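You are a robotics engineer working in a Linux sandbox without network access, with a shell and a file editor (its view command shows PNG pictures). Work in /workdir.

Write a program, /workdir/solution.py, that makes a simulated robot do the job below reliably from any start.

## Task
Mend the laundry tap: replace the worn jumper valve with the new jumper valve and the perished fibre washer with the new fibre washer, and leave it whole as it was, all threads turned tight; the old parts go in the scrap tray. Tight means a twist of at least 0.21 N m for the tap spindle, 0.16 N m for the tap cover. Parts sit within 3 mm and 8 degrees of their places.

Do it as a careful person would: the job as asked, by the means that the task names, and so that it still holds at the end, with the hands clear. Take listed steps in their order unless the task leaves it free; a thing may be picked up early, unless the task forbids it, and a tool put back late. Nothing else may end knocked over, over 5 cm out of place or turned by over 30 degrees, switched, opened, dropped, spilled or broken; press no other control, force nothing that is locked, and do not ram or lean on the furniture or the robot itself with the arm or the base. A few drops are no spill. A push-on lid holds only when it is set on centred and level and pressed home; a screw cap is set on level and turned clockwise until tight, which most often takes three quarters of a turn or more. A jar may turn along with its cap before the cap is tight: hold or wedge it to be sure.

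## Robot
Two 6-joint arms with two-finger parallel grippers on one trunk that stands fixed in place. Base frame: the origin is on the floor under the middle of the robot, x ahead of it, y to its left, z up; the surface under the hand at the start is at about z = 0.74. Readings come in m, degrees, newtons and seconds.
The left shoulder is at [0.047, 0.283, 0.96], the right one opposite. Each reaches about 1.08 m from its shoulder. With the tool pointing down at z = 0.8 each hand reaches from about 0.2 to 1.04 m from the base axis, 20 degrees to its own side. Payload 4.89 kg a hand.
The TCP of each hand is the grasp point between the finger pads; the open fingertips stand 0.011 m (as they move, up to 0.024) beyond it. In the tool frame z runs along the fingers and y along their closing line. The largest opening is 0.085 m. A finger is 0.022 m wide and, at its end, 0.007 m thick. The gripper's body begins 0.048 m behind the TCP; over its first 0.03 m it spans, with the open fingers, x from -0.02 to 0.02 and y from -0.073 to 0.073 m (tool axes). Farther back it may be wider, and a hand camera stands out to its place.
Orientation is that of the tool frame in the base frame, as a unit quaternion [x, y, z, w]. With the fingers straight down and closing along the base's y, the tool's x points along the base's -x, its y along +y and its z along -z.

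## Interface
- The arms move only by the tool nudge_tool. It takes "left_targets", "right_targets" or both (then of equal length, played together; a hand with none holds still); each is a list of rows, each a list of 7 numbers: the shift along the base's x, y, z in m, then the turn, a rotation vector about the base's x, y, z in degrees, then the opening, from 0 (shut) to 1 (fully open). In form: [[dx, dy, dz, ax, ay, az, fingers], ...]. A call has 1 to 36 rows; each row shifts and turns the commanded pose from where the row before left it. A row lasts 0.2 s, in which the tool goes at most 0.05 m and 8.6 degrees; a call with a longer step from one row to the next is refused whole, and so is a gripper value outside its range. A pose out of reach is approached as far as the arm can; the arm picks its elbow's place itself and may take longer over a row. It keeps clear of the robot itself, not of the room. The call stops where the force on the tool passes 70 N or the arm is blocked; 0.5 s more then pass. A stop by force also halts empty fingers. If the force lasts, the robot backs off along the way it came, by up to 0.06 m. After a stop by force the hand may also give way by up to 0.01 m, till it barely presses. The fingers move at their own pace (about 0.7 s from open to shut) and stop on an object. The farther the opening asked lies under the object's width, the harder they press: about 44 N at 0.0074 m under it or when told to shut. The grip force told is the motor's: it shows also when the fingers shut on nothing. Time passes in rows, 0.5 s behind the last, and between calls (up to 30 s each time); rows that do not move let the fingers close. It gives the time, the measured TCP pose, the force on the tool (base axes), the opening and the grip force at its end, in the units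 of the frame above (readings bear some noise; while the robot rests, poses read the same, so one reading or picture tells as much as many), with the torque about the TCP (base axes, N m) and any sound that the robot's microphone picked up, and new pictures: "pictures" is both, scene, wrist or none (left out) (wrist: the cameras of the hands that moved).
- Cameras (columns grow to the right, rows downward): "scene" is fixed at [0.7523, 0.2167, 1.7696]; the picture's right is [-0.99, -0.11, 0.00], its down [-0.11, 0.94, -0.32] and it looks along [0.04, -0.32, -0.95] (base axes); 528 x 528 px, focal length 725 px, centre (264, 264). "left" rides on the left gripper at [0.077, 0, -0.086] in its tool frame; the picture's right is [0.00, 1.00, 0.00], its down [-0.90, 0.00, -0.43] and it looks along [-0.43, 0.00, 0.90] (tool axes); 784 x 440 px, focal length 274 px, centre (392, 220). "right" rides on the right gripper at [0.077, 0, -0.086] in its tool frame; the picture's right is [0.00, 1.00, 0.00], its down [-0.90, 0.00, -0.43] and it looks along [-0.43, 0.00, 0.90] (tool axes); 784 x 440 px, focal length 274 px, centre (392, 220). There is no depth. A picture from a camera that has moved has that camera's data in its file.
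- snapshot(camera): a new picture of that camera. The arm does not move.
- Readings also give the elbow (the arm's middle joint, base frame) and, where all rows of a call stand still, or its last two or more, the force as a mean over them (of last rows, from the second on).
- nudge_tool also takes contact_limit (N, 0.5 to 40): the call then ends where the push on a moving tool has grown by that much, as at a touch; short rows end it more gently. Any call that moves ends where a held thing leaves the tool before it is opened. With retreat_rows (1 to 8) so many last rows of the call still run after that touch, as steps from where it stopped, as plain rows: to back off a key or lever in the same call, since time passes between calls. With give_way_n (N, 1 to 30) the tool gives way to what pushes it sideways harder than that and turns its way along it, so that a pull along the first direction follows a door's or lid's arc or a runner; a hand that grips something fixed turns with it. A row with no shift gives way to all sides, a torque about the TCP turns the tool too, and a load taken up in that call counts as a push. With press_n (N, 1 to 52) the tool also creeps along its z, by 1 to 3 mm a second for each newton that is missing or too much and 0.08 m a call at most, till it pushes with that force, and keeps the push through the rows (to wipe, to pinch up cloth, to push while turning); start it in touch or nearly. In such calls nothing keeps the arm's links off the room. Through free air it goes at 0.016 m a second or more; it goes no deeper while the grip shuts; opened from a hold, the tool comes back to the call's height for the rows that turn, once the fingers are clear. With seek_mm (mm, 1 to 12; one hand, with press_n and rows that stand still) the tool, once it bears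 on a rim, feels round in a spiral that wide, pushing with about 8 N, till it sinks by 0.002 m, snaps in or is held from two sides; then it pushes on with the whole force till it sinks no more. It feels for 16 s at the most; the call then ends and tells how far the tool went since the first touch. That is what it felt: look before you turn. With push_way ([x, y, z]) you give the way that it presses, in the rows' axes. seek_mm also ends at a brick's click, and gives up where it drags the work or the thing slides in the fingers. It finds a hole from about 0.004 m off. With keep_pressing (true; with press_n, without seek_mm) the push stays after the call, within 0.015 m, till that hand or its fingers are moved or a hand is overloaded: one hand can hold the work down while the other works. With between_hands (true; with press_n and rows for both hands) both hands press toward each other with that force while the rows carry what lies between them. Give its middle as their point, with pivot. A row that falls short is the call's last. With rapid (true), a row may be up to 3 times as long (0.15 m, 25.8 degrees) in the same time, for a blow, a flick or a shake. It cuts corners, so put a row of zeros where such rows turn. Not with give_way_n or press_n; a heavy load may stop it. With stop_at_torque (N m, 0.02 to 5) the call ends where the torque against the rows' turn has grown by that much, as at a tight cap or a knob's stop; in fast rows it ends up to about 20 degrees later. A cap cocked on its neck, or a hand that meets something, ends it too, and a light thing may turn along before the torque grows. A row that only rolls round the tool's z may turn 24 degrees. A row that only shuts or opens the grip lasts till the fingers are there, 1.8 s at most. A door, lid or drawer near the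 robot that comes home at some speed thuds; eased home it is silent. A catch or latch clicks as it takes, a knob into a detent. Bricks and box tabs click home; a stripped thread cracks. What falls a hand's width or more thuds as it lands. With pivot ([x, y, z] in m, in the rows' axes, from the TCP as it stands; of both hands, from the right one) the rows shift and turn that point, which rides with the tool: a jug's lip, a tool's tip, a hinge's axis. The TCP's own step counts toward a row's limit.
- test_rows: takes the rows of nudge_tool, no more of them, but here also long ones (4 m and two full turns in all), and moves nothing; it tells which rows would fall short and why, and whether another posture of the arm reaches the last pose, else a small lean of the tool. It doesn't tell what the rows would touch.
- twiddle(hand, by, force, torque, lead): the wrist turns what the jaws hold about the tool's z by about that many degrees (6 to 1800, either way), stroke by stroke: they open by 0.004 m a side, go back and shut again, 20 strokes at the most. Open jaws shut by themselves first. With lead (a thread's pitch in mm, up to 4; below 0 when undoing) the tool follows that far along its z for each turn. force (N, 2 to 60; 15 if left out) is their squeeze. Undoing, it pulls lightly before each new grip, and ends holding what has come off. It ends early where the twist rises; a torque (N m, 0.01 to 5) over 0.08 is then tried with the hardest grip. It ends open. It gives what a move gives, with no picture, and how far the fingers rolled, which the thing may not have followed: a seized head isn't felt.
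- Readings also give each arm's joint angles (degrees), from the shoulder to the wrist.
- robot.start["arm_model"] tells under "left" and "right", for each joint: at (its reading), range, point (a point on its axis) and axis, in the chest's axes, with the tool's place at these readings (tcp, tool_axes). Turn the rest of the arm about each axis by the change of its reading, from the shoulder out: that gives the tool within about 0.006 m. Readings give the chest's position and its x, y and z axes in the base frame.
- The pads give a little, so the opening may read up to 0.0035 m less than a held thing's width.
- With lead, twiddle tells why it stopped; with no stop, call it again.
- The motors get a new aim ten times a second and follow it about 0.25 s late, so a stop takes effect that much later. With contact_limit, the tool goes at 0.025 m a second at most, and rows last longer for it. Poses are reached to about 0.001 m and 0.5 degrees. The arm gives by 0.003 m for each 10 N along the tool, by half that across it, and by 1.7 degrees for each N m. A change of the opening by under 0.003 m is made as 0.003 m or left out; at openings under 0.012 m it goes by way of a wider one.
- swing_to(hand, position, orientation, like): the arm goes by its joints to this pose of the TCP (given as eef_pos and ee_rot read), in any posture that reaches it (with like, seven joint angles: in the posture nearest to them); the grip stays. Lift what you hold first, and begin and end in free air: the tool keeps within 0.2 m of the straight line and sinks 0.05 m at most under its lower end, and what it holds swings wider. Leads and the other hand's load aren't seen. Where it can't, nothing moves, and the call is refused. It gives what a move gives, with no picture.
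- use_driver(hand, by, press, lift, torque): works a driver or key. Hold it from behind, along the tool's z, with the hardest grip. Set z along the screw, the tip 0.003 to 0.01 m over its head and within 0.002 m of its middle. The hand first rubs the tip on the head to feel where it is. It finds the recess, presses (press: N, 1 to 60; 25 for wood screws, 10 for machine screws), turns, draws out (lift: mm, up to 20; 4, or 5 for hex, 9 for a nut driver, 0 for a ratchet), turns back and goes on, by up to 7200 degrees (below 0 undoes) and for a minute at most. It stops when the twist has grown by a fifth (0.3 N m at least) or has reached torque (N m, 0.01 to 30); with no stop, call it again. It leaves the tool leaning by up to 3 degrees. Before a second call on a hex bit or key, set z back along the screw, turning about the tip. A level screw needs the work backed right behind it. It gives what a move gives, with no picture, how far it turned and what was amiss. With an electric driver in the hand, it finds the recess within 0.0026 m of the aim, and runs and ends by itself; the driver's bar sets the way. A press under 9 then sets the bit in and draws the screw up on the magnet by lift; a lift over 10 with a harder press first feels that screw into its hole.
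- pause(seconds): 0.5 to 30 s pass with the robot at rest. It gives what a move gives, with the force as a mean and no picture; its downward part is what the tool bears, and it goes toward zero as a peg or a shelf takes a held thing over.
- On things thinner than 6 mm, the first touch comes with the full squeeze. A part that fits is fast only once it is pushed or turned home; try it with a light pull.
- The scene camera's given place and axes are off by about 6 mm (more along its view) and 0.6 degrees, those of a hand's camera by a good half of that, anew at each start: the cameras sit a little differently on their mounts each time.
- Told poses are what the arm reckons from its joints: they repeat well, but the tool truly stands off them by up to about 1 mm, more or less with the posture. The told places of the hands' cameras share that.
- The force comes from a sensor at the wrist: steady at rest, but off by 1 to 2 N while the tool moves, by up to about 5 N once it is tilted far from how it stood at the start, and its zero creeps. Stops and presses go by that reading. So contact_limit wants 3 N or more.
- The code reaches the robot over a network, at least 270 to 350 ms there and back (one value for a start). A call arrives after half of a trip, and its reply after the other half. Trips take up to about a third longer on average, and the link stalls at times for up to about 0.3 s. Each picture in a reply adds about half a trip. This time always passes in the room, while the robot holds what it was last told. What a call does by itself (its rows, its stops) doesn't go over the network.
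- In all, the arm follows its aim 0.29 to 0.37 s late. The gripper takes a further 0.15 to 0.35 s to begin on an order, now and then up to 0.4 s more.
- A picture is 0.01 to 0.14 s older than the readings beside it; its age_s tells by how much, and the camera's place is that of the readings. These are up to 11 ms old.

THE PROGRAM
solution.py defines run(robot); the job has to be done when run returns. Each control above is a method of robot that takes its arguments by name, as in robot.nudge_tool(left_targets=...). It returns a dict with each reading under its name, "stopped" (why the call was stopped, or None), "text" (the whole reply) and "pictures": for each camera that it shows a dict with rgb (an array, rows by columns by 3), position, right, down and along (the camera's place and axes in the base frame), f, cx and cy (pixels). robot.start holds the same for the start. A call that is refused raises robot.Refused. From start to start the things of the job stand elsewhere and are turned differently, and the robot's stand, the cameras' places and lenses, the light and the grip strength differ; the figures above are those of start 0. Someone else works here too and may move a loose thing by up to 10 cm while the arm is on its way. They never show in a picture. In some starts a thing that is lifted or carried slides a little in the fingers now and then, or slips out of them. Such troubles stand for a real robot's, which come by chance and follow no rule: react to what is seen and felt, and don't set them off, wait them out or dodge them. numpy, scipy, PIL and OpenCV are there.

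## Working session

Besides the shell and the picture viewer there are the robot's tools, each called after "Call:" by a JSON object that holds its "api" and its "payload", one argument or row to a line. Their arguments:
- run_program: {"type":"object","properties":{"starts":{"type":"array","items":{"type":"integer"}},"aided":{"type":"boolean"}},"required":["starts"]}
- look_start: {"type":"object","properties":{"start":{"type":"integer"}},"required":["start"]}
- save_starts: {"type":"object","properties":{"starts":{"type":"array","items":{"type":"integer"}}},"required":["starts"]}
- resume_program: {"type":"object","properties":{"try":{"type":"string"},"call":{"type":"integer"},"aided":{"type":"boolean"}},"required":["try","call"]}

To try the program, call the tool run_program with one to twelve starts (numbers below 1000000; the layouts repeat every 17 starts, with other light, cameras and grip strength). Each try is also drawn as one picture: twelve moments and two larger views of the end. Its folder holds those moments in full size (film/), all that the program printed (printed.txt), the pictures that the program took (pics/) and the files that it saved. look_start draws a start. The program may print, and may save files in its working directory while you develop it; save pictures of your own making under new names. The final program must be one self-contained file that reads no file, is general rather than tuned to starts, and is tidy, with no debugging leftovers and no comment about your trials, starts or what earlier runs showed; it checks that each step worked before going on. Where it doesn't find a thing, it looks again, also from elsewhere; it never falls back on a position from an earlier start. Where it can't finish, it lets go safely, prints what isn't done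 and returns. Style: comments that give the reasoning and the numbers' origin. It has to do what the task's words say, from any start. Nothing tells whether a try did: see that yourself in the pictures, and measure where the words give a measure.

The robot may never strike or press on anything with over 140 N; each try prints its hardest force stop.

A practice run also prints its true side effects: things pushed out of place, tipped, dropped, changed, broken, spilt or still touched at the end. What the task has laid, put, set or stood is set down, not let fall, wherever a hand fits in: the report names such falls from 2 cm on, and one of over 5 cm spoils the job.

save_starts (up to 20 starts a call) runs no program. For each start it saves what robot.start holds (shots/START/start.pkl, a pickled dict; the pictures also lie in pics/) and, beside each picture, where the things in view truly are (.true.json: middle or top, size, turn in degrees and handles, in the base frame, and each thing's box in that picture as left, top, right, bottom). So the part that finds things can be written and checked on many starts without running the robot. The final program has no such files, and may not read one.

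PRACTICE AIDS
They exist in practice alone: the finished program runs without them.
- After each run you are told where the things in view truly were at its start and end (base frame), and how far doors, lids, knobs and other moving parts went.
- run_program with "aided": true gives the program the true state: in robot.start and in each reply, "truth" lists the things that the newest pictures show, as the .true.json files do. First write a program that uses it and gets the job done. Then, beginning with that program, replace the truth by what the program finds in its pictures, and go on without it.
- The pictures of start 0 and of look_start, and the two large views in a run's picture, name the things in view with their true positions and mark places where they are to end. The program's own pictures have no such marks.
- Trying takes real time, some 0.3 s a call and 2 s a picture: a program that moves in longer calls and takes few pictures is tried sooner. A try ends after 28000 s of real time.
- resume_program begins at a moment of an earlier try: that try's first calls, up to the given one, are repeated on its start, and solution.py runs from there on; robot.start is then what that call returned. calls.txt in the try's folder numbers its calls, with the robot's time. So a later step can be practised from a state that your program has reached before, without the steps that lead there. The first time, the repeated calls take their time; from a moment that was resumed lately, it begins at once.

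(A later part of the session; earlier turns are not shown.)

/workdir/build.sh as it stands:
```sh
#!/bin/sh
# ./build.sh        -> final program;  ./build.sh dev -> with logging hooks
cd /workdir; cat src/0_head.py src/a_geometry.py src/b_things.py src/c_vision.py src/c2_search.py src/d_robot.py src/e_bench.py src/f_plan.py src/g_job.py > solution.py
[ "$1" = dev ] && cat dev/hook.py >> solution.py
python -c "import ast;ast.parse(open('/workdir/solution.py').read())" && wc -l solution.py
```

```bash
cd /workdir && cat src/e_bench.py
```

```text
# ---------------------------------------------------------------- looking at the bench

# The hand behind the fingers, as blocks in tool axes (mm): from the told sizes and the camera's told place.
BODY_BLOCKS = np.array([[(x, y, z) for z in heights for x, y in ((x0, -half), (x1, -half), (x1, half), (x0, half))]
                        for x0, x1, half, heights in ((-20, 20, 30, (-48, -78)),        # palm
                                                      (-55, 98, 38, (-76, -115)),       # camera and its bracket
                                                      (-42, 42, 42, (-115, -145)))]) * MM
LINK_RADIUS = 65 * MM       # of forearm and wrist; it isn't told, so this is a generous estimate


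def hand_points(opening):
    """Points all over fingers, palm and camera, in tool axes."""
    sections = np.concatenate([finger_blocks(opening), BODY_BLOCKS]).reshape(-1, 2, 4, 3)
    rings = np.linspace(sections, np.roll(sections, 1, 2), 3, endpoint=False)
    return np.linspace(rings[:, :, 0], rings[:, :, 1], 6).reshape(-1, 3)


class Bench:
    """What is known of the things on the bench, and the looks that keep it true."""

    def __init__(self, robot, hand):
        self.robot, self.hand, self.arm = robot, hand, Arm(robot.start, hand.side)
        told = Picture(robot.start["pictures"][hand.side]).told
        # The camera's true pose, from the TCP in its told axes; the told one will do until it is measured.
        self.mount = Pose(p=told.inverse()(hand.pose.p) * -1)
        self.z = 0.74 - TABLE     # the board's top: from the told height of the table, until it is felt
        self.board_colour = self.tap = self.tray = self.leaflet = self.ground = None
        self.sharpness = 1              # of the hand's camera: less where it shows edges worse than most do
        self.places = {}                # part: where it was last seen or put
        self.mislaid = {}               # part: an earlier place at which a survey didn't show it
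        self.unsure = set()             # parts that may since have come to rest any way up
        self.surveys = 0

    @property
    def high(self):
        """A height for the TCP at which the hand and what it holds pass over the whole tap."""
        return self.z + TAP_TOP + 55 * MM

    def seat(self, part):
        return self.tap.shifted(part.seat * UP)

    def on_tap(self, pose):
        """Over the tap's body (27 mm in radius), with its foot well above the plate."""
        return apart(pose.p, self.tap.p) < 30 * MM and pose.p[2] > self.z + 50 * MM

    def bodies(self, but=None):
        """The (shape, pose) of each thing whose place is known; the tap comes first."""
        things = [(TAP_SHAPE, self.tap), (TRAY_SHAPE, self.tray), (LEAFLET_SHAPE, self.leaflet),
                  *((part.shape, pose) for part, pose in self.places.items() if part is not but)]
        return [(shape, pose) for shape, pose in things if pose is not None]

    def obstacles(self, but=None):
        return self.bodies(but) + ([(self.ground, Pose())] if self.ground else [])

    def arm_gap(self, tool):
        """How far the arm's links stay from everything with the tool at that pose; below zero if it is out of reach."""
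        links = self.arm.links(tool) if abs(yaw_and_lean(tool.R)[0]) < YAW_LIMIT + 3 else None
        return -1 if links is None else min(gap(links, self.obstacles()), links[:, 2].min() - self.z) - LINK_RADIUS

    def travel(self, goal):
        """Up, across and down, so that nothing is in the way."""
        here, z = self.hand.pose, max(self.high, goal.p[2])
        self.hand.move(Pose(here.R, at_height(here.p, max(z, here.p[2]))), Pose(goal.R, at_height(goal.p, z)), goal)

    def picture(self):
        data = self.robot.snapshot(camera=self.hand.side)["pictures"][self.hand.side]
        return Picture(data, self.mount, self.hand.pose, self.hand["opening"], self.board_colour)

    def pictures_from(self, views):
        """A picture from each view, or from as near to it as the arm reaches."""
        pictures = []
        for view in views:
            nearer = unit(at_height(self.arm.points[0] - view.p, 0))
            view = next((v for v in (view.shifted(nearer * k * 0.02) for k in range(15))
                         if self.arm.links(v) is not None), None)
            if view and pictures:
                self.hand.move(view)
            elif view:
                self.travel(view)
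            if view:
                pictures.append(self.picture())
        return pictures

    def look_at(self, point):
        """Three slanting pictures from all round a point, from as low as the hand can turn freely."""
        self.hand.width = WIDEST
        for z in (*np.arange(max(point[2] + 0.06, self.z + 0.11), self.high, 0.03), self.high):
            views = [Pose(R, at_height(point, z) + 0.02 * R[:, 0]) for R in map(attitude, np.arange(-120, 121, 30))]
            swept = np.concatenate([view(hand_points(WIDEST)) for view in views])
            if gap(swept, self.obstacles()) > 35 * MM and self.arm_gap(views[4]) > 25 * MM:
                break
        return self.pictures_from(views[::4] if self.hand.yaw < 0 else views[::-4])

    def spot_tap(self, pictures, middle, reach):
        """The tap by its green plate, or None. The spout tells its two ends apart."""
        # The plate's top is 150 by 110 mm, so these rings lie just within it, and the third just around it.
        middle, inside = at_height(middle, self.z), np.concatenate([rectangle(135, 95, 22), rectangle(110, 75, 22)])
        if self.board_colour is None:
            guess_board_colour(pictures, middle, reach)
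        pose, contrast = place_by_colour(pictures, "green", inside, rectangle(180, 140, 9), middle, reach,
                                         np.arange(-90, 90, 10))
        if contrast < 0.35:
            return None
        poses = [refine(pictures, TAP_SHAPE, Pose(turn(half * UP) @ pose.R, pose.p), shift=(6, 6, 0),
                        rotation=(0, 0, 6), blurs=(4, 3, 3, 2, 2, 1.4, 1)) for half in (0, 180)]
        return max(poses, key=lambda pose: match(pictures, TAP_SHAPE, pose).score)

    def move_tap(self, pose):
        """Notes a new place of the tap; the parts on it have gone along."""
        for part, place in self.places.items():
            if self.on_tap(place):
                self.places[part] = pose @ self.tap.inverse() @ place
        self.tap = pose

    def survey(self):
        """Pictures of the whole board, each time from other places; they renew tray, leaflet and ground."""
        self.hand.width = WIDEST
        side = (0, 1, -1)[self.surveys % 3]
        self.surveys += 1
        # In cm from the tap, and yaw: each spot of the board shows in several, and the last two look round the tap.
        stops = [(-32, -2, 0), (-22, -9, 0), (-14, 4, 0), (-4, -9, 0), (-3, 5, 0), (2, -3, 0),
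                 (-2, -3, 100), (-20, -3, 100)]
        middle = at_height(self.tap.p + 0.03 * side * Y, self.high + 0.01)
        return self.pictures_from([Pose(attitude(yaw + 45 * side), middle + [x / 100, y / 100, 0])
                                   for x, y, yaw in stops])

    def take_stock(self, pictures):
        """Finds tray, leaflet and bare board in the pictures of a survey."""
        # The tray is 90 by 120 mm: its rim and floor are yellow, a ring round it isn't.
        inside = np.concatenate([rectangle(84, 114, 20), rectangle(50, 70, 5)])
        tray, contrast = place_by_colour(pictures, "yellow", inside, rectangle(104, 134, 14),
                                         self.tap.p - [0.1, 0.05, 0], (0.32, 0.24), np.arange(-90, 90, 10))
        self.tray = refine(pictures, TRAY_SHAPE, tray, shift=(4, 4, 0), rotation=(0, 0, 4)) if contrast > 0.6 else None
        # The leaflet stands behind the board's right edge, and is tall enough to be in the hand's way.
        sheet = LEAFLET_SHAPE.lathes[0].place
        inside = sheet(np.array([(x, 2, z) for x in range(-200, 201, 100) for z in (6, 12, 60, 140)]) * MM)
        outside = np.concatenate([np.array([(x, y, 0) for x in range(-200, 201, 100) for y in (8, 18)]) * MM,
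                                  sheet(np.array([(x, 2, z) for x in (-222, 222) for z in (10, 40, 80, 140)]) * MM)])
        leaflet, contrast = place_by_colour(pictures, "paper", inside, outside, self.tap.p + [0, -0.25, TABLE],
                                            (0.25, 0.2), np.arange(-32, 33, 4))
        self.leaflet = leaflet if contrast > 0.45 else self.leaflet
        self.ground = Ground(pictures, self.tap, self.bodies())

    def look_round(self):
        """A new survey, after something wasn't where it had been."""
        pictures = self.survey()
        if match(pictures, TAP_SHAPE, self.tap, self.bodies()[1:]).edges < 0.3 * self.sharpness:
            self.move_tap(self.spot_tap(pictures, self.tap.p, (0.15, 0.15)) or self.tap)
        self.take_stock(pictures)
        return pictures

    def measure_tap(self):
        """Measures the tap's place and the hand camera's mount in pictures from all round; False if it isn't there."""
        stops = [(0, 0, 40, 0), (-50, 30, 50, -75), (0, 0, 40, -150), (-20, -50, 100, -150), (-50, 0, 100, 0),
                 (-50, -40, 40, 75), (0, 30, 60, 150)]      # mm from the button, and yaw
        top = self.tap.p + TAP_TOP * UP
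        close = self.pictures_from([Pose(attitude(yaw), top + np.array(shift) * MM) for *shift, yaw in stops])
        mount, tap, fit = calibrated(close, self.mount, self.tap)
        if fit.edges < 0.3:
            return False
        # Pictures can't tell a lower tap from a higher camera, but a touch can.
        self.tap = tap
        self.z = self.feel_button() - TAP_TOP
        self.mount, self.tap, fit = calibrated(close, mount, Pose(tap.R, at_height(tap.p, self.z)))
        self.sharpness = min(fit.edges / 0.44, 1)       # an ordinary camera shows that share of the tap's outline
        ring = self.tap(np.concatenate([rectangle(190, 150, 0), rectangle(220, 170, 0)]))     # board, round the plate
        self.board_colour = np.median(tones_at(close, ring), 0)
        return True

    def first_look(self):
        """Finds the tap, roughly in the scene picture and then with the hand's camera, and takes stock."""
        hand, ahead = self.hand, np.array([0.7, -0.1, self.z])      # the middle of the table, to search from
        scene = Picture(self.robot.snapshot(camera="scene")["pictures"]["scene"])
        self.tap = self.spot_tap([scene], ahead, (0.35, 0.4)) or Pose(p=ahead)
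        # The hand starts over the leaflet's top, and comes down only once it is above the board.
        above = max(hand.pose.p[2], self.z + 0.32)
        hand.move(Pose(attitude(0), at_height(hand.pose.p, above)),
                  Pose(attitude(0), at_height(self.tap.p - 0.32 * X, above)))
        for _ in range(3):
            survey = self.survey()
            tap = self.spot_tap(survey, self.tap.p, (0.2, 0.2))
            self.tap = tap or self.tap
            if tap and self.measure_tap():
                break
        else:
            raise Stuck("the tap wasn't found")
        for picture in survey:
            picture.recolour(self.board_colour)
            picture.remount(self.mount)
        self.places = {part: self.seat(part) for part in (BUTTON, HANDLE, COVER, SPINDLE, OLD_VALVE, OLD_WASHER)}
        self.take_stock(survey)
        for part in (NEW_WASHER, NEW_VALVE):
            self.locate(part, survey)

    def feel_button(self):
        """The height of the button's top, by a touch with the shut fingertips."""
        self.hand.width = 0
        self.travel(Pose(attitude(0), self.tap.p + (TAP_TOP + tip_reach(0) + 15 * MM) * UP))
        if not self.hand.feel(-25 * MM * UP):
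            raise Setback("no button was felt on the tap")
        return self.hand.pose.p[2] - tip_reach(0) + 0.3 * MM        # the pads give that much at a touch

    def floor_at(self, point):
        """The height of what lies under that point: the tray's floor, the tap's plate or the board."""
        for shape, under, top in ((TRAY_SHAPE, self.tray, TRAY_FLOOR), (TAP_SHAPE, self.tap, PLATE)):
            if under and gap(at_height(point, under.p[2] + top / 2)[None], [(shape, under)]) < 0:
                return under.p[2] + top
        return self.z

    def floor_under(self, part, pose):
        """The same for a part, which may also lie lower: on the table."""
        return min(self.floor_at(pose(part.shape.middle)), pose(part.shape.points)[:, 2].min())

    def rests(self, part, pose):
        """The heights of the surfaces on which the part may rest there."""
        if self.on_tap(pose):
            return self.z + part.seat + np.array([0, PITCH * THREAD_TURNS * bool(part.tight)])
        floor = self.floor_at(pose(part.shape.middle))
        return floor + np.array([TABLE, 0, PEG] if floor == self.z else [0])

    def settled(self, pictures, part, pose):
        """The pose made to stand or lie flat on what is under it, unless it is seen to lean on something."""
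        shape, others = part.shape, self.bodies(part)
        if pose.tilt > 90 and not part.lying:
            pose = pose @ Pose(turn(180 * X), 2 * shape.middle[2] * UP)
        tilt = min((0, part.lying or 0, 180), key=lambda tilt: abs(tilt - pose.tilt))
        if abs(tilt - pose.tilt) > min(25, np.degrees(8 * MM / shape.radius)):      # too much to be a misreading
            return pose
        if tilt == part.lying:
            yaw = pose.bearing
        else:
            yaw = Pose(swing(pose.axis, turn(tilt * Y) @ UP) @ pose.R).yaw if part.repeat else 0
        R, rotation = turn(yaw * UP) @ turn(tilt * Y), (0, 0, 6 if part.repeat or tilt == part.lying else 0)
        flat = refine(pictures, shape, Pose(R, pose(shape.middle) - R @ shape.middle), others, rotation=rotation)
        drop = min(flat(shape.points)[:, 2].min() - self.rests(part, flat), key=abs)
        if abs(drop) < (2 if self.on_tap(flat) else 5) * MM:
            flat = refine(pictures, shape, flat.shifted(-drop * UP), others, (2, 2, 0), rotation, blurs=(1.4, 1, 0.7))
        # On a small part a tilt of 10 degrees is only a pixel or two, so it takes a reason to believe in one.
        points = off_floor(pose(shape.points), self.floor_under(part, pose))
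        may_lean = part in self.unsure and gap(points, self.obstacles(part)) < 3 * MM
        free, held = (match(pictures, shape, p, others, part.colour).score for p in (pose, flat))
        return pose if may_lean and held < free - 0.2 * abs(free) else flat

    def seen_in(self, pictures, part, pose, least=0.33):
        """True if the pictures show the part at that pose, and it has something to rest on there.

        Of a right pose's outline 0.35 to 0.9 lies on edges, of a wrong one's under 0.3. The far pictures
        of a survey are held to 0.28 only, as a close look follows. Under 120 pixels of outline fit anything.
        """
        points = pose(part.shape.points)
        rests = points[:, 2].min() < self.z + PEG + 5 * MM or gap(points, self.obstacles(part)) < 5 * MM
        fit = match(pictures, part.shape, pose, self.bodies(part), part.colour)
        return rests and fit.outline > 120 and fit.edges > least * self.sharpness and fit.colour > part.tint

    def candidates(self, part, pictures):
        """The poses, likeliest first, at which a survey's pictures may show the part."""
        others = self.bodies(part)
        # The board from the robot's end to past the tap, with some table on each side, and up to the tap's top.
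        points = grid(self.tap.p + [-0.12, -0.03, 0.075], (0.36, 0.25, 0.085), 4 * MM)
        in_the_open = points[..., 2] < self.z + 45 * MM
        in_the_open[in_the_open] = self.ground.distance(points[in_the_open]) > 0
        on_the_tap = np.linalg.norm(points[..., :2] - np.float32(self.tap.p[:2]), axis=-1) < 0.08
        on_the_tap[on_the_tap] = np.min([s.distance(p.inverse()(points[on_the_tap])) for s, p in others], 0) > 3 * MM
        in_the_tray = np.array([(x, y, 14) for x in (-18, 18) for y in (-36, -12, 12, 36)]) * MM
        # Tray, leaflet and tap have the parts' colours too, so each is searched by itself.
        groups = [colour_spots([p.without(others) for p in pictures], part, points, in_the_open)[:4],
                  colour_spots(pictures, part, points, on_the_tap)[:3],
                  self.tray(in_the_tray) if self.tray else []]
        for spots in groups:
            found = []
            for spot in spots:
                views = nearest_views(pictures, spot)
                pose = recognise(views, part, spot, others, self.z + TABLE) if len(views) > 1 else None
                if pose and self.seen_in(views, part, pose, 0.28):
                    found.append((match(views, part.shape, pose, others).edges, pose))
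            yield from (pose for _, pose in sorted(found, key=lambda entry: -entry[0])[:2])

    def locate(self, part, pictures):
        """Notes where a survey shows the part, if anywhere."""
        self.places.update((part, pose) for pose in itertools.islice(self.candidates(part, pictures), 1))
        self.unsure.add(part)

    def check_loose_parts(self, pictures):
        """A falling part may knock others aside, whose old places would then mislead both search and planner."""
        for part, pose in list(self.places.items()):
            views = nearest_views(pictures, pose(part.shape.middle))
            if self.on_tap(pose):
                continue
            if not self.seen_in(views, part, refine(views, part.shape, pose, self.bodies(part)), 0.28):
                self.mislaid[part] = self.places.pop(part)
                self.locate(part, pictures)

    def follow_tap(self, pictures):
        """Checks the tap's place in close pictures of it; False if it has gone from there."""
        others = self.bodies()[1:]
        tap = refine(pictures, TAP_SHAPE, self.tap, others, (3, 3, 0), (0, 0, 3))
        if match(pictures, TAP_SHAPE, tap, others).edges < 0.3 * self.sharpness:
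            return False
        # The first measure, from seven pictures, is the better one unless the tap has really moved.
        if apart(tap.p, self.tap.p) > 1.2 * MM or abs(wrapped(tap.yaw - self.tap.yaw)) > 2:
            self.move_tap(tap)
        return True

    def look_closely(self, part, expected):
        """Looks for the part where it should be; notes its pose and gives True if it is there or close by."""
        near = expected(part.shape.middle)
        self.places[part] = expected
        pictures = self.look_at(near)
        if self.on_tap(expected) and not self.follow_tap(pictures):
            return False
        others = self.bodies(part)
        pose = refine(pictures, part.shape, self.places[part], others)
        if not self.seen_in(pictures, part, pose):
            self.unsure.add(part)
        if part in self.unsure:
            pose = recognise(pictures, part, near, others, self.z + TABLE, pose)
            if not self.seen_in(pictures, part, pose):
                return False
        self.places[part] = self.settled(pictures, part, pose)
        self.unsure.discard(part)
        return True

    def find(self, part):
        """The part's pose from a close look: where it should be, or else wherever a survey shows it."""
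        for expected in filter(None, (self.places.get(part), self.mislaid.pop(part, None))):
            if self.look_closely(part, expected):
                return self.places[part]
        for _ in range(3):
            tap = self.tap
            pictures = self.look_round()
            last = self.places.pop(part, None)
            self.check_loose_parts(pictures)
            went_along = [last] if last and self.on_tap(last) and tap is not self.tap else []
            for pose in itertools.chain(went_along, self.candidates(part, pictures)):
                self.unsure.add(part)
                if self.look_closely(part, pose):
                    return self.places[part]
        raise Stuck(f"the {part.name} wasn't found")

    def find_tray(self):
        """The tray's pose from a close look. It may stand on the board or beside it."""
        for _ in range(4):
            if self.tray:
                pictures = self.look_at(self.tray.p)
                others = [body for body in self.bodies() if body[0] is not TRAY_SHAPE]
                poses = [refine(pictures, TRAY_SHAPE, Pose(self.tray.R, at_height(self.tray.p, z)), others,
                                (4, 4, 0), (0, 0, 4)) for z in (self.z, self.z + TABLE)]
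                self.tray = max(poses, key=lambda pose: match(pictures, TRAY_SHAPE, pose, others).score)
                if match(pictures, TRAY_SHAPE, self.tray, others).edges > 0.35 * self.sharpness:
                    return self.tray
            self.look_round()
        raise Stuck("the scrap tray wasn't found")
```

```bash
cd /workdir && ./build.sh && cp solution.py dev/final_v2.py.txt && grep -n -i "truth\|pickle\|hook\|log(" solution.py | head; tail -5 solution.py; md5sum solution.py
```

```text
1901 solution.py
330:        return np.log(self.smooth() + 6) @ np.float32([[1, -1, 1 / 3], [0, 2, 1 / 3], [-1, -1, 1 / 3]])
            self.hand.move(Pose(attitude(0), at_height(self.hand.pose.p, self.bench.high + 0.05)))


def run(robot):
    Job(robot).run()
7d7ca479f1224af656ca5a74282f3a09  solution.py
```

Call:
{"api": "run_program", "payload": {
  "starts": [624,625,626,627,628,629,630,631,632,633,634,635]
}}

```text
start 624: the program ran to its end; ended at 1062 s after 560 calls; force stops 0; side effects: none; picture: runs/049_start624/film.png
truly, at the start (base frame, m): jumper valve middle [0.758, -0.198, 0.767], turned -165.0 degrees; fibre washer middle [0.555, -0.068, 0.76], turned -180.0 degrees; cross handle middle [0.82, -0.118, 0.875], turned -180.0 degrees; tap cover middle [0.82, -0.118, 0.838], turned 180.0 degrees; tap button middle [0.82, -0.118, 0.891], turned -180.0 degrees; tap scrap top [0.572, -0.183, 0.753], turned -169.0 degrees; tap leaflet middle [0.719, -0.455, 0.873], turned 171.0 degrees
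truly, at the end (base frame, m): jumper valve middle [0.821, -0.119, 0.833], turned -165.0 degrees; fibre washer middle [0.82, -0.118, 0.831], turned 180.0 degrees; cross handle middle [0.821, -0.118, 0.875], turned -180.0 degrees; tap cover middle [0.82, -0.118, 0.838], turned -122.0 degrees; tap button middle [0.82, -0.118, 0.891], turned -178.0 degrees; worn jumper valve middle [0.566, -0.153, 0.771], turned -180.0 degrees; perished fibre washer middle [0.574, -0.195, 0.754], turned 150.0 degrees; tap scrap top [0.572, -0.183, 0.753], turned -169.0 degrees; scrap tray middle [0.572, -0.183, 0.76], turned -169.0 degrees; apricot towel middle [0.364, -0.12, 0.759], its own corners [[0.454, -0.034, 0.747], [0.271, -0.038, 0.747], [0.283, -0.215, 0.792], [0.456, -0.222, 0.747]], 30% lying open; towel basket middle [0.365, -0.128, 0.757], turned -180.0 degrees; tap body middle [0.839, -0.118, 0.79], turned 180.0 degrees; tap board middle [0.82, -0.143, 0.753], turned 180.0 degrees; tap leaflet middle [0.719, -0.455, 0.873], turned 171.0 degrees
The tap is mended.

start 625: the program ran to its end; ended at 1206 s after 634 calls; force stops 0; side effects: none; picture: runs/049_start625/film.png
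truly, at the start (base frame, m): jumper valve middle [0.664, -0.269, 0.767], turned 139.0 degrees; fibre washer middle [0.555, -0.068, 0.76], turned -180.0 degrees; cross handle middle [0.82, -0.118, 0.875], turned -180.0 degrees; tap spindle middle [0.82, -0.118, 0.858], turned -180.0 degrees; tap cover middle [0.82, -0.118, 0.838], turned 180.0 degrees; tap button middle [0.82, -0.118, 0.891], turned -180.0 degrees; tap scrap top [0.658, -0.107, 0.753], turned -89.0 degrees; tap leaflet middle [0.696, -0.467, 0.873], turned -178.0 degrees
truly, at the end (base frame, m): jumper valve middle [0.811, -0.12, 0.833], turned 119.0 degrees; fibre washer middle [0.811, -0.119, 0.831], turned -159.0 degrees; cross handle middle [0.811, -0.119, 0.875], turned 180.0 degrees; tap cover middle [0.811, -0.119, 0.838], turned -139.0 degrees; tap button middle [0.811, -0.119, 0.891], turned -179.0 degrees; worn jumper valve middle [0.688, -0.106, 0.771], turned -179.0 degrees; perished fibre washer middle [0.646, -0.107, 0.754], turned 151.0 degrees; tap scrap top [0.658, -0.107, 0.753], turned -89.0 degrees; scrap tray middle [0.658, -0.107, 0.76], turned -89.0 degrees; tap body middle [0.83, -0.119, 0.79], turned -180.0 degrees; tap board middle [0.82, -0.143, 0.753], turned 180.0 degrees; apricot towel middle [0.364, -0.12, 0.759], its own corners [[0.454, -0.034, 0.747], [0.271, -0.038, 0.747], [0.283, -0.215, 0.792], [0.456, -0.222, 0.747]], 30% lying open; towel basket middle [0.365, -0.128, 0.757], turned -180.0 degrees; tap leaflet middle [0.696, -0.467, 0.873], turned -178.0 degrees
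Setback: the tap spindle doesn't go into its place
The tap is mended.

start 626: the program ran to its end; ended at 1065 s after 541 calls; force stops 0; side effects: none; picture: runs/049_start626/film.png
truly, at the start (base frame, m): jumper valve middle [0.621, -0.112, 0.767], turned -74.0 degrees; fibre washer middle [0.555, -0.068, 0.76], turned -180.0 degrees; cross handle middle [0.82, -0.118, 0.875], turned -180.0 degrees; tap spindle middle [0.82, -0.118, 0.858], turned -180.0 degrees; tap cover middle [0.82, -0.118, 0.838], turned 180.0 degrees; tap button middle [0.82, -0.118, 0.891], turned -180.0 degrees; tap scrap top [0.642, -0.252, 0.753], turned 81.0 degrees; tap leaflet middle [0.756, -0.473, 0.873], turned -175.0 degrees; scrap tray middle [0.642, -0.252, 0.76], turned 81.0 degrees
truly, at the end (base frame, m): jumper valve middle [0.82, -0.118, 0.833], turned -74.0 degrees; fibre washer middle [0.82, -0.118, 0.831], turned -180.0 degrees; cross handle middle [0.821, -0.118, 0.875], turned -180.0 degrees; tap spindle middle [0.82, -0.118, 0.858], turned -126.0 degrees; tap cover middle [0.82, -0.118, 0.838], turned -122.0 degrees; tap button middle [0.82, -0.118, 0.891], turned -179.0 degrees; worn jumper valve middle [0.613, -0.248, 0.771], turned -180.0 degrees; perished fibre washer middle [0.655, -0.253, 0.754], turned -151.0 degrees; tap scrap top [0.642, -0.252, 0.753], turned 81.0 degrees; scrap tray middle [0.642, -0.252, 0.76], turned 81.0 degrees; tap leaflet middle [0.756, -0.473, 0.873], turned -175.0 degrees; tap body middle [0.839, -0.118, 0.79], turned 180.0 degrees; tap board middle [0.82, -0.143, 0.753], turned 180.0 degrees; apricot towel middle [0.364, -0.12, 0.759], its own corners [[0.454, -0.034, 0.747], [0.271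, -0.038, 0.747], [0.283, -0.215, 0.792], [0.456, -0.222, 0.747]], 30% lying open; towel basket middle [0.365, -0.128, 0.757], turned -180.0 degrees
The tap is mended.

start 627: the program ran to its end; ended at 1155 s after 577 calls; force stops 0; side effects: none; picture: runs/049_start627/film.png
truly, at the start (base frame, m): jumper valve middle [0.481, -0.162, 0.757], turned 99.0 degrees; fibre washer middle [0.555, -0.118, 0.76], turned -180.0 degrees; cross handle middle [0.82, -0.168, 0.875], turned -180.0 degrees; tap cover middle [0.82, -0.168, 0.838], turned 180.0 degrees; tap button middle [0.82, -0.168, 0.891], turned -180.0 degrees; tap scrap top [0.592, -0.3, 0.753], turned 89.0 degrees; tap leaflet middle [0.785, -0.515, 0.873], turned -180.0 degrees; scrap tray middle [0.592, -0.3, 0.76], turned 89.0 degrees
truly, at the end (base frame, m): jumper valve middle [0.82, -0.167, 0.833], turned 45.0 degrees; fibre washer middle [0.82, -0.168, 0.831], turned 179.0 degrees; cross handle middle [0.82, -0.168, 0.875], turned -179.0 degrees; tap spindle middle [0.82, -0.168, 0.858], turned -125.0 degrees; tap cover middle [0.82, -0.168, 0.838], turned -121.0 degrees; tap button middle [0.82, -0.168, 0.891], turned -180.0 degrees; worn jumper valve middle [0.622, -0.301, 0.771], turned -180.0 degrees; perished fibre washer middle [0.58, -0.299, 0.754], turned 135.0 degrees; tap scrap top [0.592, -0.3, 0.753], turned 89.0 degrees; scrap tray middle [0.592, -0.3, 0.76], turned 89.0 degrees; tap leaflet middle [0.785, -0.515, 0.873], turned -180.0 degrees; tap body middle [0.839, -0.168, 0.79], turned 180.0 degrees; tap board middle [0.82, -0.193, 0.753], turned 180.0 degrees; apricot towel middle [0.364, -0.17, 0.759], its own corners [[0.454, -0.084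, 0.747], [0.27, -0.088, 0.747], [0.283, -0.265, 0.792], [0.456, -0.272, 0.747]], 30% lying open; towel basket middle [0.365, -0.178, 0.757], turned -180.0 degrees
The tap is mended.

start 628: the program ran to its end; ended at 1204 s after 599 calls; force stops 0; side effects: none; picture: runs/049_start628/film.png
truly, at the start (base frame, m): jumper valve middle [0.646, -0.131, 0.767], turned -80.0 degrees; fibre washer middle [0.555, -0.068, 0.76], turned -180.0 degrees; cross handle middle [0.82, -0.118, 0.875], turned -180.0 degrees; tap spindle middle [0.82, -0.118, 0.858], turned -180.0 degrees; tap cover middle [0.82, -0.118, 0.838], turned 180.0 degrees; tap button middle [0.82, -0.118, 0.891], turned -180.0 degrees; tap scrap top [0.564, -0.242, 0.753], turned -153.0 degrees; scrap tray middle [0.564, -0.242, 0.76], turned -153.0 degrees; tap leaflet middle [0.913, -0.4, 0.873], turned -180.0 degrees; tap body middle [0.839, -0.118, 0.79], turned 180.0 degrees; tap board middle [0.82, -0.143, 0.753], turned 180.0 degrees
truly, at the end (base frame, m): jumper valve middle [0.82, -0.118, 0.833], turned -80.0 degrees; fibre washer middle [0.819, -0.118, 0.831], turned 178.0 degrees; cross handle middle [0.82, -0.118, 0.875], turned 180.0 degrees; tap spindle middle [0.82, -0.118, 0.858], turned -126.0 degrees; tap cover middle [0.82, -0.118, 0.838], turned -165.0 degrees; tap button middle [0.82, -0.118, 0.891], turned 180.0 degrees; worn jumper valve middle [0.55, -0.215, 0.771], turned -180.0 degrees; perished fibre washer middle [0.569, -0.253, 0.754], turned 150.0 degrees; tap scrap top [0.564, -0.242, 0.753], turned -153.0 degrees; scrap tray middle [0.564, -0.242, 0.76], turned -153.0 degrees; apricot towel middle [0.364, -0.12, 0.759],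 its own corners [[0.454, -0.034, 0.747], [0.271, -0.038, 0.747], [0.283, -0.215, 0.792], [0.456, -0.222, 0.747]], 30% lying open; towel basket middle [0.365, -0.128, 0.757], turned -180.0 degrees; tap body middle [0.839, -0.118, 0.79], turned 180.0 degrees; tap board middle [0.82, -0.143, 0.753], turned 180.0 degrees; tap leaflet middle [0.913, -0.4, 0.873], turned -180.0 degrees
Setback: the tap cover has slid in the fingers
The tap is mended.

start 629: the program ran to its end; ended at 1251 s after 623 calls; force stops 0; side effects: none; picture: runs/049_start629/film.png
truly, at the start (base frame, m): jumper valve middle [0.699, -0.196, 0.767], turned -31.0 degrees; fibre washer middle [0.555, -0.018, 0.76], turned -180.0 degrees; cross handle middle [0.82, -0.068, 0.875], turned -180.0 degrees; tap cover middle [0.82, -0.068, 0.838], turned 180.0 degrees; tap button middle [0.82, -0.068, 0.891], turned -180.0 degrees; tap scrap top [0.593, -0.2, 0.753], turned 76.0 degrees; scrap tray middle [0.593, -0.2, 0.76], turned 76.0 degrees
truly, at the end (base frame, m): jumper valve middle [0.821, -0.068, 0.833], turned -30.0 degrees; fibre washer middle [0.82, -0.068, 0.831], turned 179.0 degrees; cross handle middle [0.821, -0.068, 0.875], turned -179.0 degrees; tap spindle middle [0.82, -0.068, 0.858], turned -126.0 degrees; tap cover middle [0.82, -0.068, 0.838], turned -61.0 degrees; tap button middle [0.82, -0.068, 0.891], turned -178.0 degrees; worn jumper valve middle [0.565, -0.193, 0.771], turned -170.0 degrees; perished fibre washer middle [0.605, -0.203, 0.754], turned -150.0 degrees; tap scrap top [0.593, -0.2, 0.753], turned 76.0 degrees; scrap tray middle [0.593, -0.2, 0.76], turned 76.0 degrees; tap body middle [0.839, -0.068, 0.79], turned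 180.0 degrees; tap board middle [0.82, -0.093, 0.753], turned 180.0 degrees; apricot towel middle [0.364, -0.07, 0.759], its own corners [[0.454, 0.016, 0.747], [0.271, 0.012, 0.747], [0.283, -0.165, 0.792], [0.456, -0.172, 0.747]], 30% lying open; towel basket middle [0.365, -0.078, 0.757], turned -180.0 degrees; tap leaflet middle [0.903, -0.37, 0.873], turned 174.0 degrees
Setback: stopped in row 6 (right hand): the held thing left the tool; the commanded pose is now the measured one
The tap is mended.

start 630: the program ran to its end; ended at 1097 s after 563 calls; force stops 0; side effects: none; picture: runs/049_start630/film.png
truly, at the start (base frame, m): jumper valve middle [0.605, -0.036, 0.767], turned -142.0 degrees; fibre washer middle [0.555, -0.068, 0.76], turned -180.0 degrees; cross handle middle [0.82, -0.118, 0.875], turned -180.0 degrees; tap spindle middle [0.82, -0.118, 0.858], turned -180.0 degrees; tap cover middle [0.82, -0.118, 0.838], turned 180.0 degrees; tap button middle [0.82, -0.118, 0.891], turned -180.0 degrees; tap scrap top [0.563, -0.214, 0.753], turned 98.0 degrees; tap leaflet middle [0.794, -0.461, 0.873], turned 179.0 degrees; scrap tray middle [0.563, -0.214, 0.76], turned 98.0 degrees
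truly, at the end (base frame, m): jumper valve middle [0.82, -0.118, 0.833], turned -141.0 degrees; fibre washer middle [0.82, -0.118, 0.831], turned 179.0 degrees; cross handle middle [0.821, -0.118, 0.875], turned 180.0 degrees; tap spindle middle [0.82, -0.118, 0.858], turned -124.0 degrees; tap cover middle [0.82, -0.118, 0.838], turned -120.0 degrees; tap button middle [0.82, -0.118, 0.891], turned 179.0 degrees; worn jumper valve middle [0.593, -0.21, 0.771], turned -180.0 degrees; perished fibre washer middle [0.551, -0.215, 0.754], turned 150.0 degrees; tap scrap top [0.563, -0.214, 0.753], turned 98.0 degrees; scrap tray middle [0.563, -0.214, 0.76], turned 98.0 degrees; apricot towel middle [0.364, -0.12, 0.759], its own corners [[0.454, -0.034, 0.747], [0.271, -0.038, 0.747], [0.283, -0.215, 0.792], [0.456, -0.222, 0.747]], 30% lying open; towel basket middle [0.365, -0.128, 0.757], turned -180.0 degrees; tap body middle [0.839, -0.118, 0.79], turned 180.0 degrees; tap board middle [0.82, -0.143, 0.753], turned 180.0 degrees; tap leaflet middle [0.794, -0.461, 0.873], turned 179.0 degrees
The tap is mended.

start 631: the program ran to its end; ended at 1126 s after 558 calls; force stops 0; side effects: none; picture: runs/049_start631/film.png
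truly, at the start (base frame, m): jumper valve middle [0.76, -0.265, 0.767], turned -115.0 degrees; fibre washer middle [0.555, -0.118, 0.76], turned -180.0 degrees; cross handle middle [0.82, -0.168, 0.875], turned -180.0 degrees; tap cover middle [0.82, -0.168, 0.838], turned 180.0 degrees; tap button middle [0.82, -0.168, 0.891], turned -180.0 degrees; tap scrap top [0.559, -0.225, 0.753], turned 163.0 degrees; apricot towel middle [0.364, -0.17, 0.759], its own corners [[0.454, -0.084, 0.747], [0.271, -0.088, 0.747], [0.283, -0.265, 0.792], [0.456, -0.272, 0.747]], 30% lying open
truly, at the end (base frame, m): fibre washer middle [0.82, -0.168, 0.831], turned 149.0 degrees; cross handle middle [0.821, -0.168, 0.875], turned -179.0 degrees; tap cover middle [0.82, -0.168, 0.838], turned -122.0 degrees; tap button middle [0.82, -0.168, 0.891], turned -178.0 degrees; worn jumper valve middle [0.568, -0.196, 0.771], turned -180.0 degrees; perished fibre washer middle [0.557, -0.236, 0.754], turned -150.0 degrees; tap scrap top [0.559, -0.225, 0.753], turned 163.0 degrees; scrap tray middle [0.559, -0.225, 0.76], turned 163.0 degrees; apricot towel middle [0.364, -0.17, 0.759], its own corners [[0.454, -0.084, 0.747], [0.271, -0.088, 0.747], [0.283, -0.265, 0.792], [0.456, -0.272, 0.747]], 30% lying open; towel basket middle [0.365, -0.178, 0.757], turned -180.0 degrees; tap body middle [0.839, -0.168, 0.79], turned 180.0 degrees; tap board middle [0.82, -0.193, 0.753], turned 180.0 degrees; tap leaflet middle [0.748, -0.527, 0.873], turned 163.0 degrees
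The tap is mended.

start 632: the program ran to its end; ended at 1068 s after 548 calls; force stops 0; side effects: none; picture: runs/049_start632/film.png
truly, at the start (base frame, m): jumper valve middle [0.65, -0.15, 0.767], turned -98.0 degrees; fibre washer middle [0.555, -0.068, 0.76], turned -180.0 degrees; cross handle middle [0.82, -0.118, 0.875], turned -180.0 degrees; tap spindle middle [0.82, -0.118, 0.858], turned -180.0 degrees; tap cover middle [0.82, -0.118, 0.838], turned 180.0 degrees; tap button middle [0.82, -0.118, 0.891], turned -180.0 degrees; tap scrap top [0.558, -0.198, 0.753], turned 180.0 degrees; tap leaflet middle [0.728, -0.429, 0.873], turned 177.0 degrees; scrap tray middle [0.558, -0.198, 0.76], turned 180.0 degrees
truly, at the end (base frame, m): jumper valve middle [0.82, -0.118, 0.833], turned -99.0 degrees; fibre washer middle [0.819, -0.118, 0.831], turned 179.0 degrees; cross handle middle [0.821, -0.118, 0.875], turned -179.0 degrees; tap cover middle [0.82, -0.118, 0.838], turned -121.0 degrees; tap button middle [0.82, -0.118, 0.891], turned -178.0 degrees; worn jumper valve middle [0.558, -0.167, 0.771], turned -180.0 degrees; perished fibre washer middle [0.559, -0.21, 0.754], turned 135.0 degrees; tap scrap top [0.558, -0.198, 0.753], turned 180.0 degrees; scrap tray middle [0.558, -0.198, 0.76], turned 180.0 degrees; apricot towel middle [0.364, -0.12, 0.759], its own corners [[0.454, -0.034, 0.747], [0.271, -0.038, 0.747], [0.283, -0.215, 0.792], [0.456, -0.222, 0.747]], 30% lying open; towel basket middle [0.365, -0.128, 0.757], turned -180.0 degrees; tap leaflet middle [0.728, -0.429, 0.873], turned 177.0 degrees; tap body middle [0.839, -0.118, 0.79], turned 180.0 degrees; tap board middle [0.82, -0.143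, 0.753], turned 180.0 degrees
The tap is mended.

start 633: the program ran to its end; ended at 1063 s after 550 calls; force stops 0; side effects: none; picture: runs/049_start633/film.png
truly, at the start (base frame, m): jumper valve middle [0.842, -0.261, 0.767], turned 52.0 degrees; fibre washer middle [0.555, -0.118, 0.76], turned -180.0 degrees; cross handle middle [0.82, -0.168, 0.875], turned -180.0 degrees; tap cover middle [0.82, -0.168, 0.838], turned 180.0 degrees; tap button middle [0.82, -0.168, 0.891], turned -180.0 degrees; tap scrap top [0.699, -0.306, 0.753], turned 92.0 degrees; tap leaflet middle [0.694, -0.549, 0.873], turned 162.0 degrees; scrap tray middle [0.699, -0.306, 0.76], turned 92.0 degrees; apricot towel middle [0.364, -0.17, 0.759], its own corners [[0.454, -0.084, 0.747], [0.271, -0.088, 0.747], [0.283, -0.265, 0.792], [0.456, -0.272, 0.747]], 30% lying open; towel basket middle [0.365, -0.178, 0.757], turned -180.0 degrees
truly, at the end (base frame, m): fibre washer middle [0.82, -0.168, 0.831], turned 179.0 degrees; cross handle middle [0.82, -0.169, 0.875], turned 180.0 degrees; tap cover middle [0.82, -0.168, 0.838], turned -122.0 degrees; tap button middle [0.82, -0.168, 0.891], turned -180.0 degrees; worn jumper valve middle [0.728, -0.305, 0.771], turned -180.0 degrees; perished fibre washer middle [0.687, -0.306, 0.754], turned 135.0 degrees; tap scrap top [0.699, -0.306, 0.753], turned 92.0 degrees; scrap tray middle [0.699, -0.306, 0.76], turned 92.0 degrees; tap body middle [0.839, -0.168, 0.79], turned 180.0 degrees; tap board middle [0.82, -0.193, 0.753], turned 180.0 degrees; tap leaflet middle [0.694, -0.549, 0.873], turned 162.0 degrees; apricot towel middle [0.364, -0.17, 0.759], its own corners [[0.454, -0.084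, 0.747], [0.271, -0.088, 0.747], [0.283, -0.265, 0.792], [0.456, -0.272, 0.747]], 30% lying open; towel basket middle [0.365, -0.178, 0.757], turned -180.0 degrees
The tap is mended.

start 634: the program ran to its end; ended at 1204 s after 584 calls; force stops 0; side effects: none; picture: runs/049_start634/film.png
truly, at the start (base frame, m): jumper valve middle [0.666, -0.131, 0.767], turned -4.0 degrees; fibre washer middle [0.555, -0.068, 0.76], turned -180.0 degrees; cross handle middle [0.82, -0.118, 0.875], turned -180.0 degrees; tap cover middle [0.82, -0.118, 0.838], turned 180.0 degrees; tap button middle [0.82, -0.118, 0.891], turned -180.0 degrees; tap scrap top [0.645, -0.246, 0.753], turned 117.0 degrees; tap leaflet middle [0.825, -0.443, 0.873], turned 176.0 degrees; apricot towel middle [0.364, -0.12, 0.759], its own corners [[0.454, -0.034, 0.747], [0.271, -0.038, 0.747], [0.283, -0.215, 0.792], [0.456, -0.222, 0.747]], 30% lying open; towel basket middle [0.365, -0.128, 0.757], turned -180.0 degrees
truly, at the end (base frame, m): jumper valve middle [0.821, -0.118, 0.833], turned -4.0 degrees; fibre washer middle [0.82, -0.118, 0.831], turned 180.0 degrees; cross handle middle [0.821, -0.118, 0.875], turned 90.0 degrees; tap cover middle [0.82, -0.118, 0.838], turned -122.0 degrees; tap button middle [0.82, -0.118, 0.891], turned 180.0 degrees; worn jumper valve middle [0.672, -0.232, 0.771], turned -180.0 degrees; perished fibre washer middle [0.634, -0.251, 0.754], turned 165.0 degrees; tap scrap top [0.645, -0.246, 0.753], turned 117.0 degrees; scrap tray middle [0.645, -0.246, 0.76], turned 117.0 degrees; tap leaflet middle [0.825, -0.443, 0.873], turned 176.0 degrees; tap body middle [0.839, -0.118, 0.79], turned 180.0 degrees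; tap board middle [0.82, -0.143, 0.753], turned 180.0 degrees; apricot towel middle [0.364, -0.12, 0.759], its own corners [[0.454, -0.034, 0.747], [0.271, -0.038, 0.747], [0.283, -0.215, 0.792], [0.456, -0.222, 0.747]], 30% lying open; towel basket middle [0.365, -0.128, 0.757], turned -180.0 degrees
Setback: the cross handle is no longer where it was
The tap is mended.

start 635: the program ran to its end; ended at 1111 s after 568 calls; force stops 0; side effects: none; picture: runs/049_start635/film.png
truly, at the start (base frame, m): jumper valve middle [0.845, -0.26, 0.767], turned -13.0 degrees; fibre washer middle [0.555, -0.118, 0.76], turned -180.0 degrees; cross handle middle [0.82, -0.168, 0.875], turned -180.0 degrees; tap cover middle [0.82, -0.168, 0.838], turned 180.0 degrees; tap button middle [0.82, -0.168, 0.891], turned -180.0 degrees; tap scrap top [0.603, -0.268, 0.753], turned 31.0 degrees; scrap tray middle [0.603, -0.268, 0.76], turned 31.0 degrees; apricot towel middle [0.364, -0.17, 0.759], its own corners [[0.454, -0.084, 0.747], [0.271, -0.088, 0.747], [0.283, -0.265, 0.792], [0.456, -0.272, 0.747]], 30% lying open; towel basket middle [0.365, -0.178, 0.757], turned -180.0 degrees
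truly, at the end (base frame, m): fibre washer middle [0.821, -0.168, 0.831], turned 179.0 degrees; cross handle middle [0.821, -0.168, 0.875], turned 180.0 degrees; tap spindle middle [0.82, -0.168, 0.858], turned -125.0 degrees; tap cover middle [0.82, -0.168, 0.838], turned -115.0 degrees; tap button middle [0.82, -0.168, 0.891], turned 179.0 degrees; worn jumper valve middle [0.587, -0.242, 0.771], turned 179.0 degrees; perished fibre washer middle [0.61, -0.278, 0.754], turned 165.0 degrees; tap scrap top [0.603, -0.268, 0.753], turned 31.0 degrees; scrap tray middle [0.603, -0.268, 0.76], turned 31.0 degrees; tap body middle [0.839, -0.168, 0.79], turned 180.0 degrees; tap board middle [0.82, -0.193, 0.753], turned 180.0 degrees; apricot towel middle [0.364, -0.17, 0.759], its own corners [[0.454, -0.084, 0.747], [0.271, -0.088, 0.747], [0.283, -0.265, 0.792], [0.456, -0.272, 0.747]], 30% lying open; towel basket middle [0.365, -0.178, 0.757], turned -180.0 degrees; tap leaflet middle [0.809, -0.512, 0.873], turned 172.0 degrees
The tap is mended.
```

View /workdir/runs/049_start625/film.png

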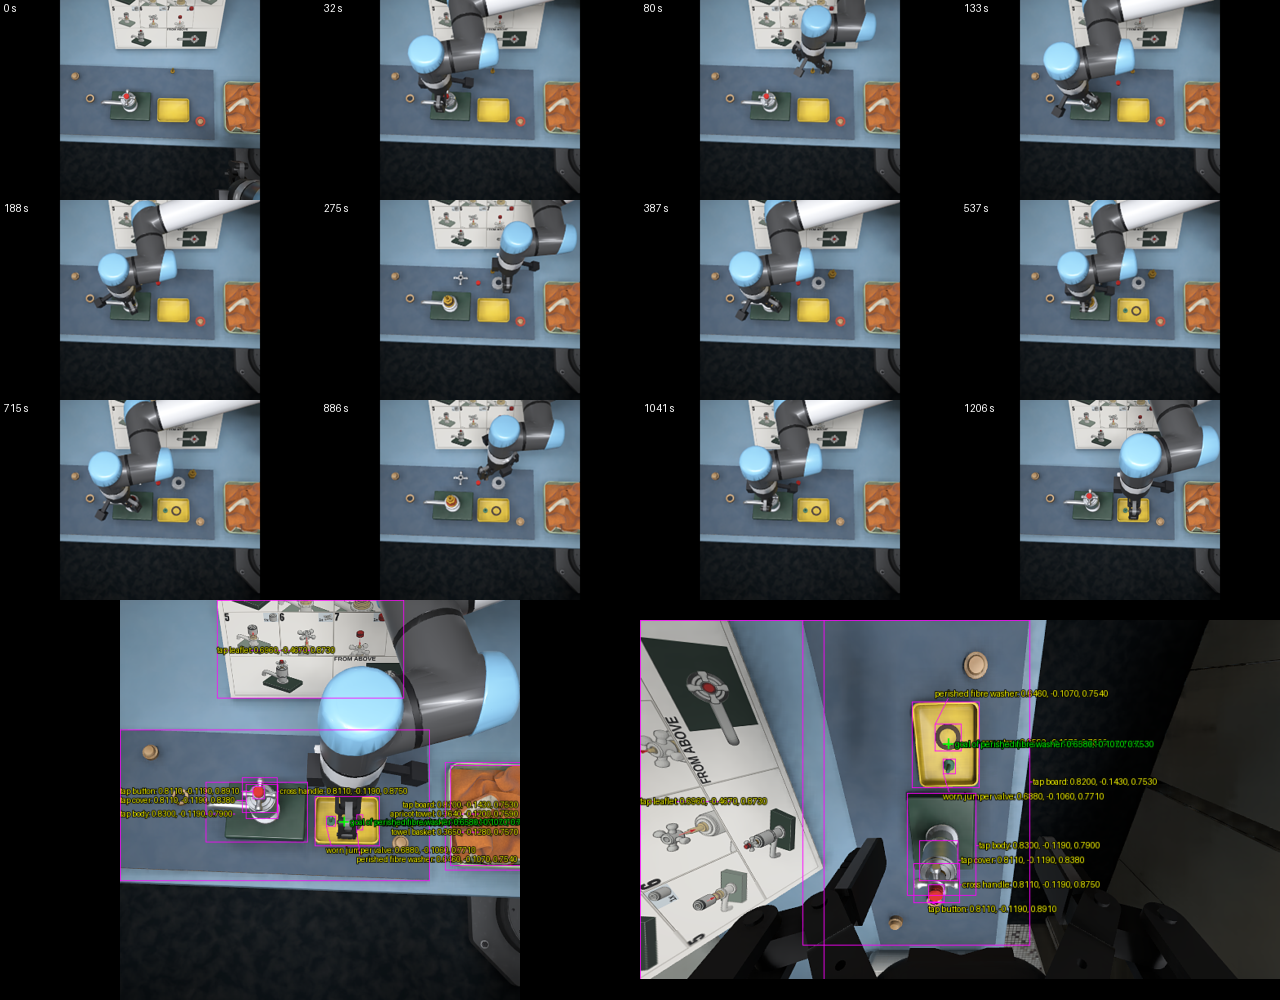

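```bash
cd /workdir && ls runs/049_start625 runs/049_start625/pics | head -20; grep -n -i "seek\|press_n" runs/049_start625/calls.txt | cut -c1-260; echo; cat runs/049_start625/printed.txt; head -5 runs/049_start625/calls.txt | cut -c1-300
```

```text
runs/049_start625:
calls.txt
film
film.png
pics
printed.txt
solution.py

runs/049_start625/pics:
000_left.json
000_left.png
000_right.json
000_right.png
000_scene.json
000_scene.png
002_scene.json
002_scene.png
006_right.json
006_right.png
008_right.json

Setback: the tap spindle doesn't go into its place
The tap is mended.
1 2.1 s nudge_tool
2 2.4 s snapshot
3 6.2 s nudge_tool
4 8.3 s nudge_tool
5 8.6 s snapshot
```

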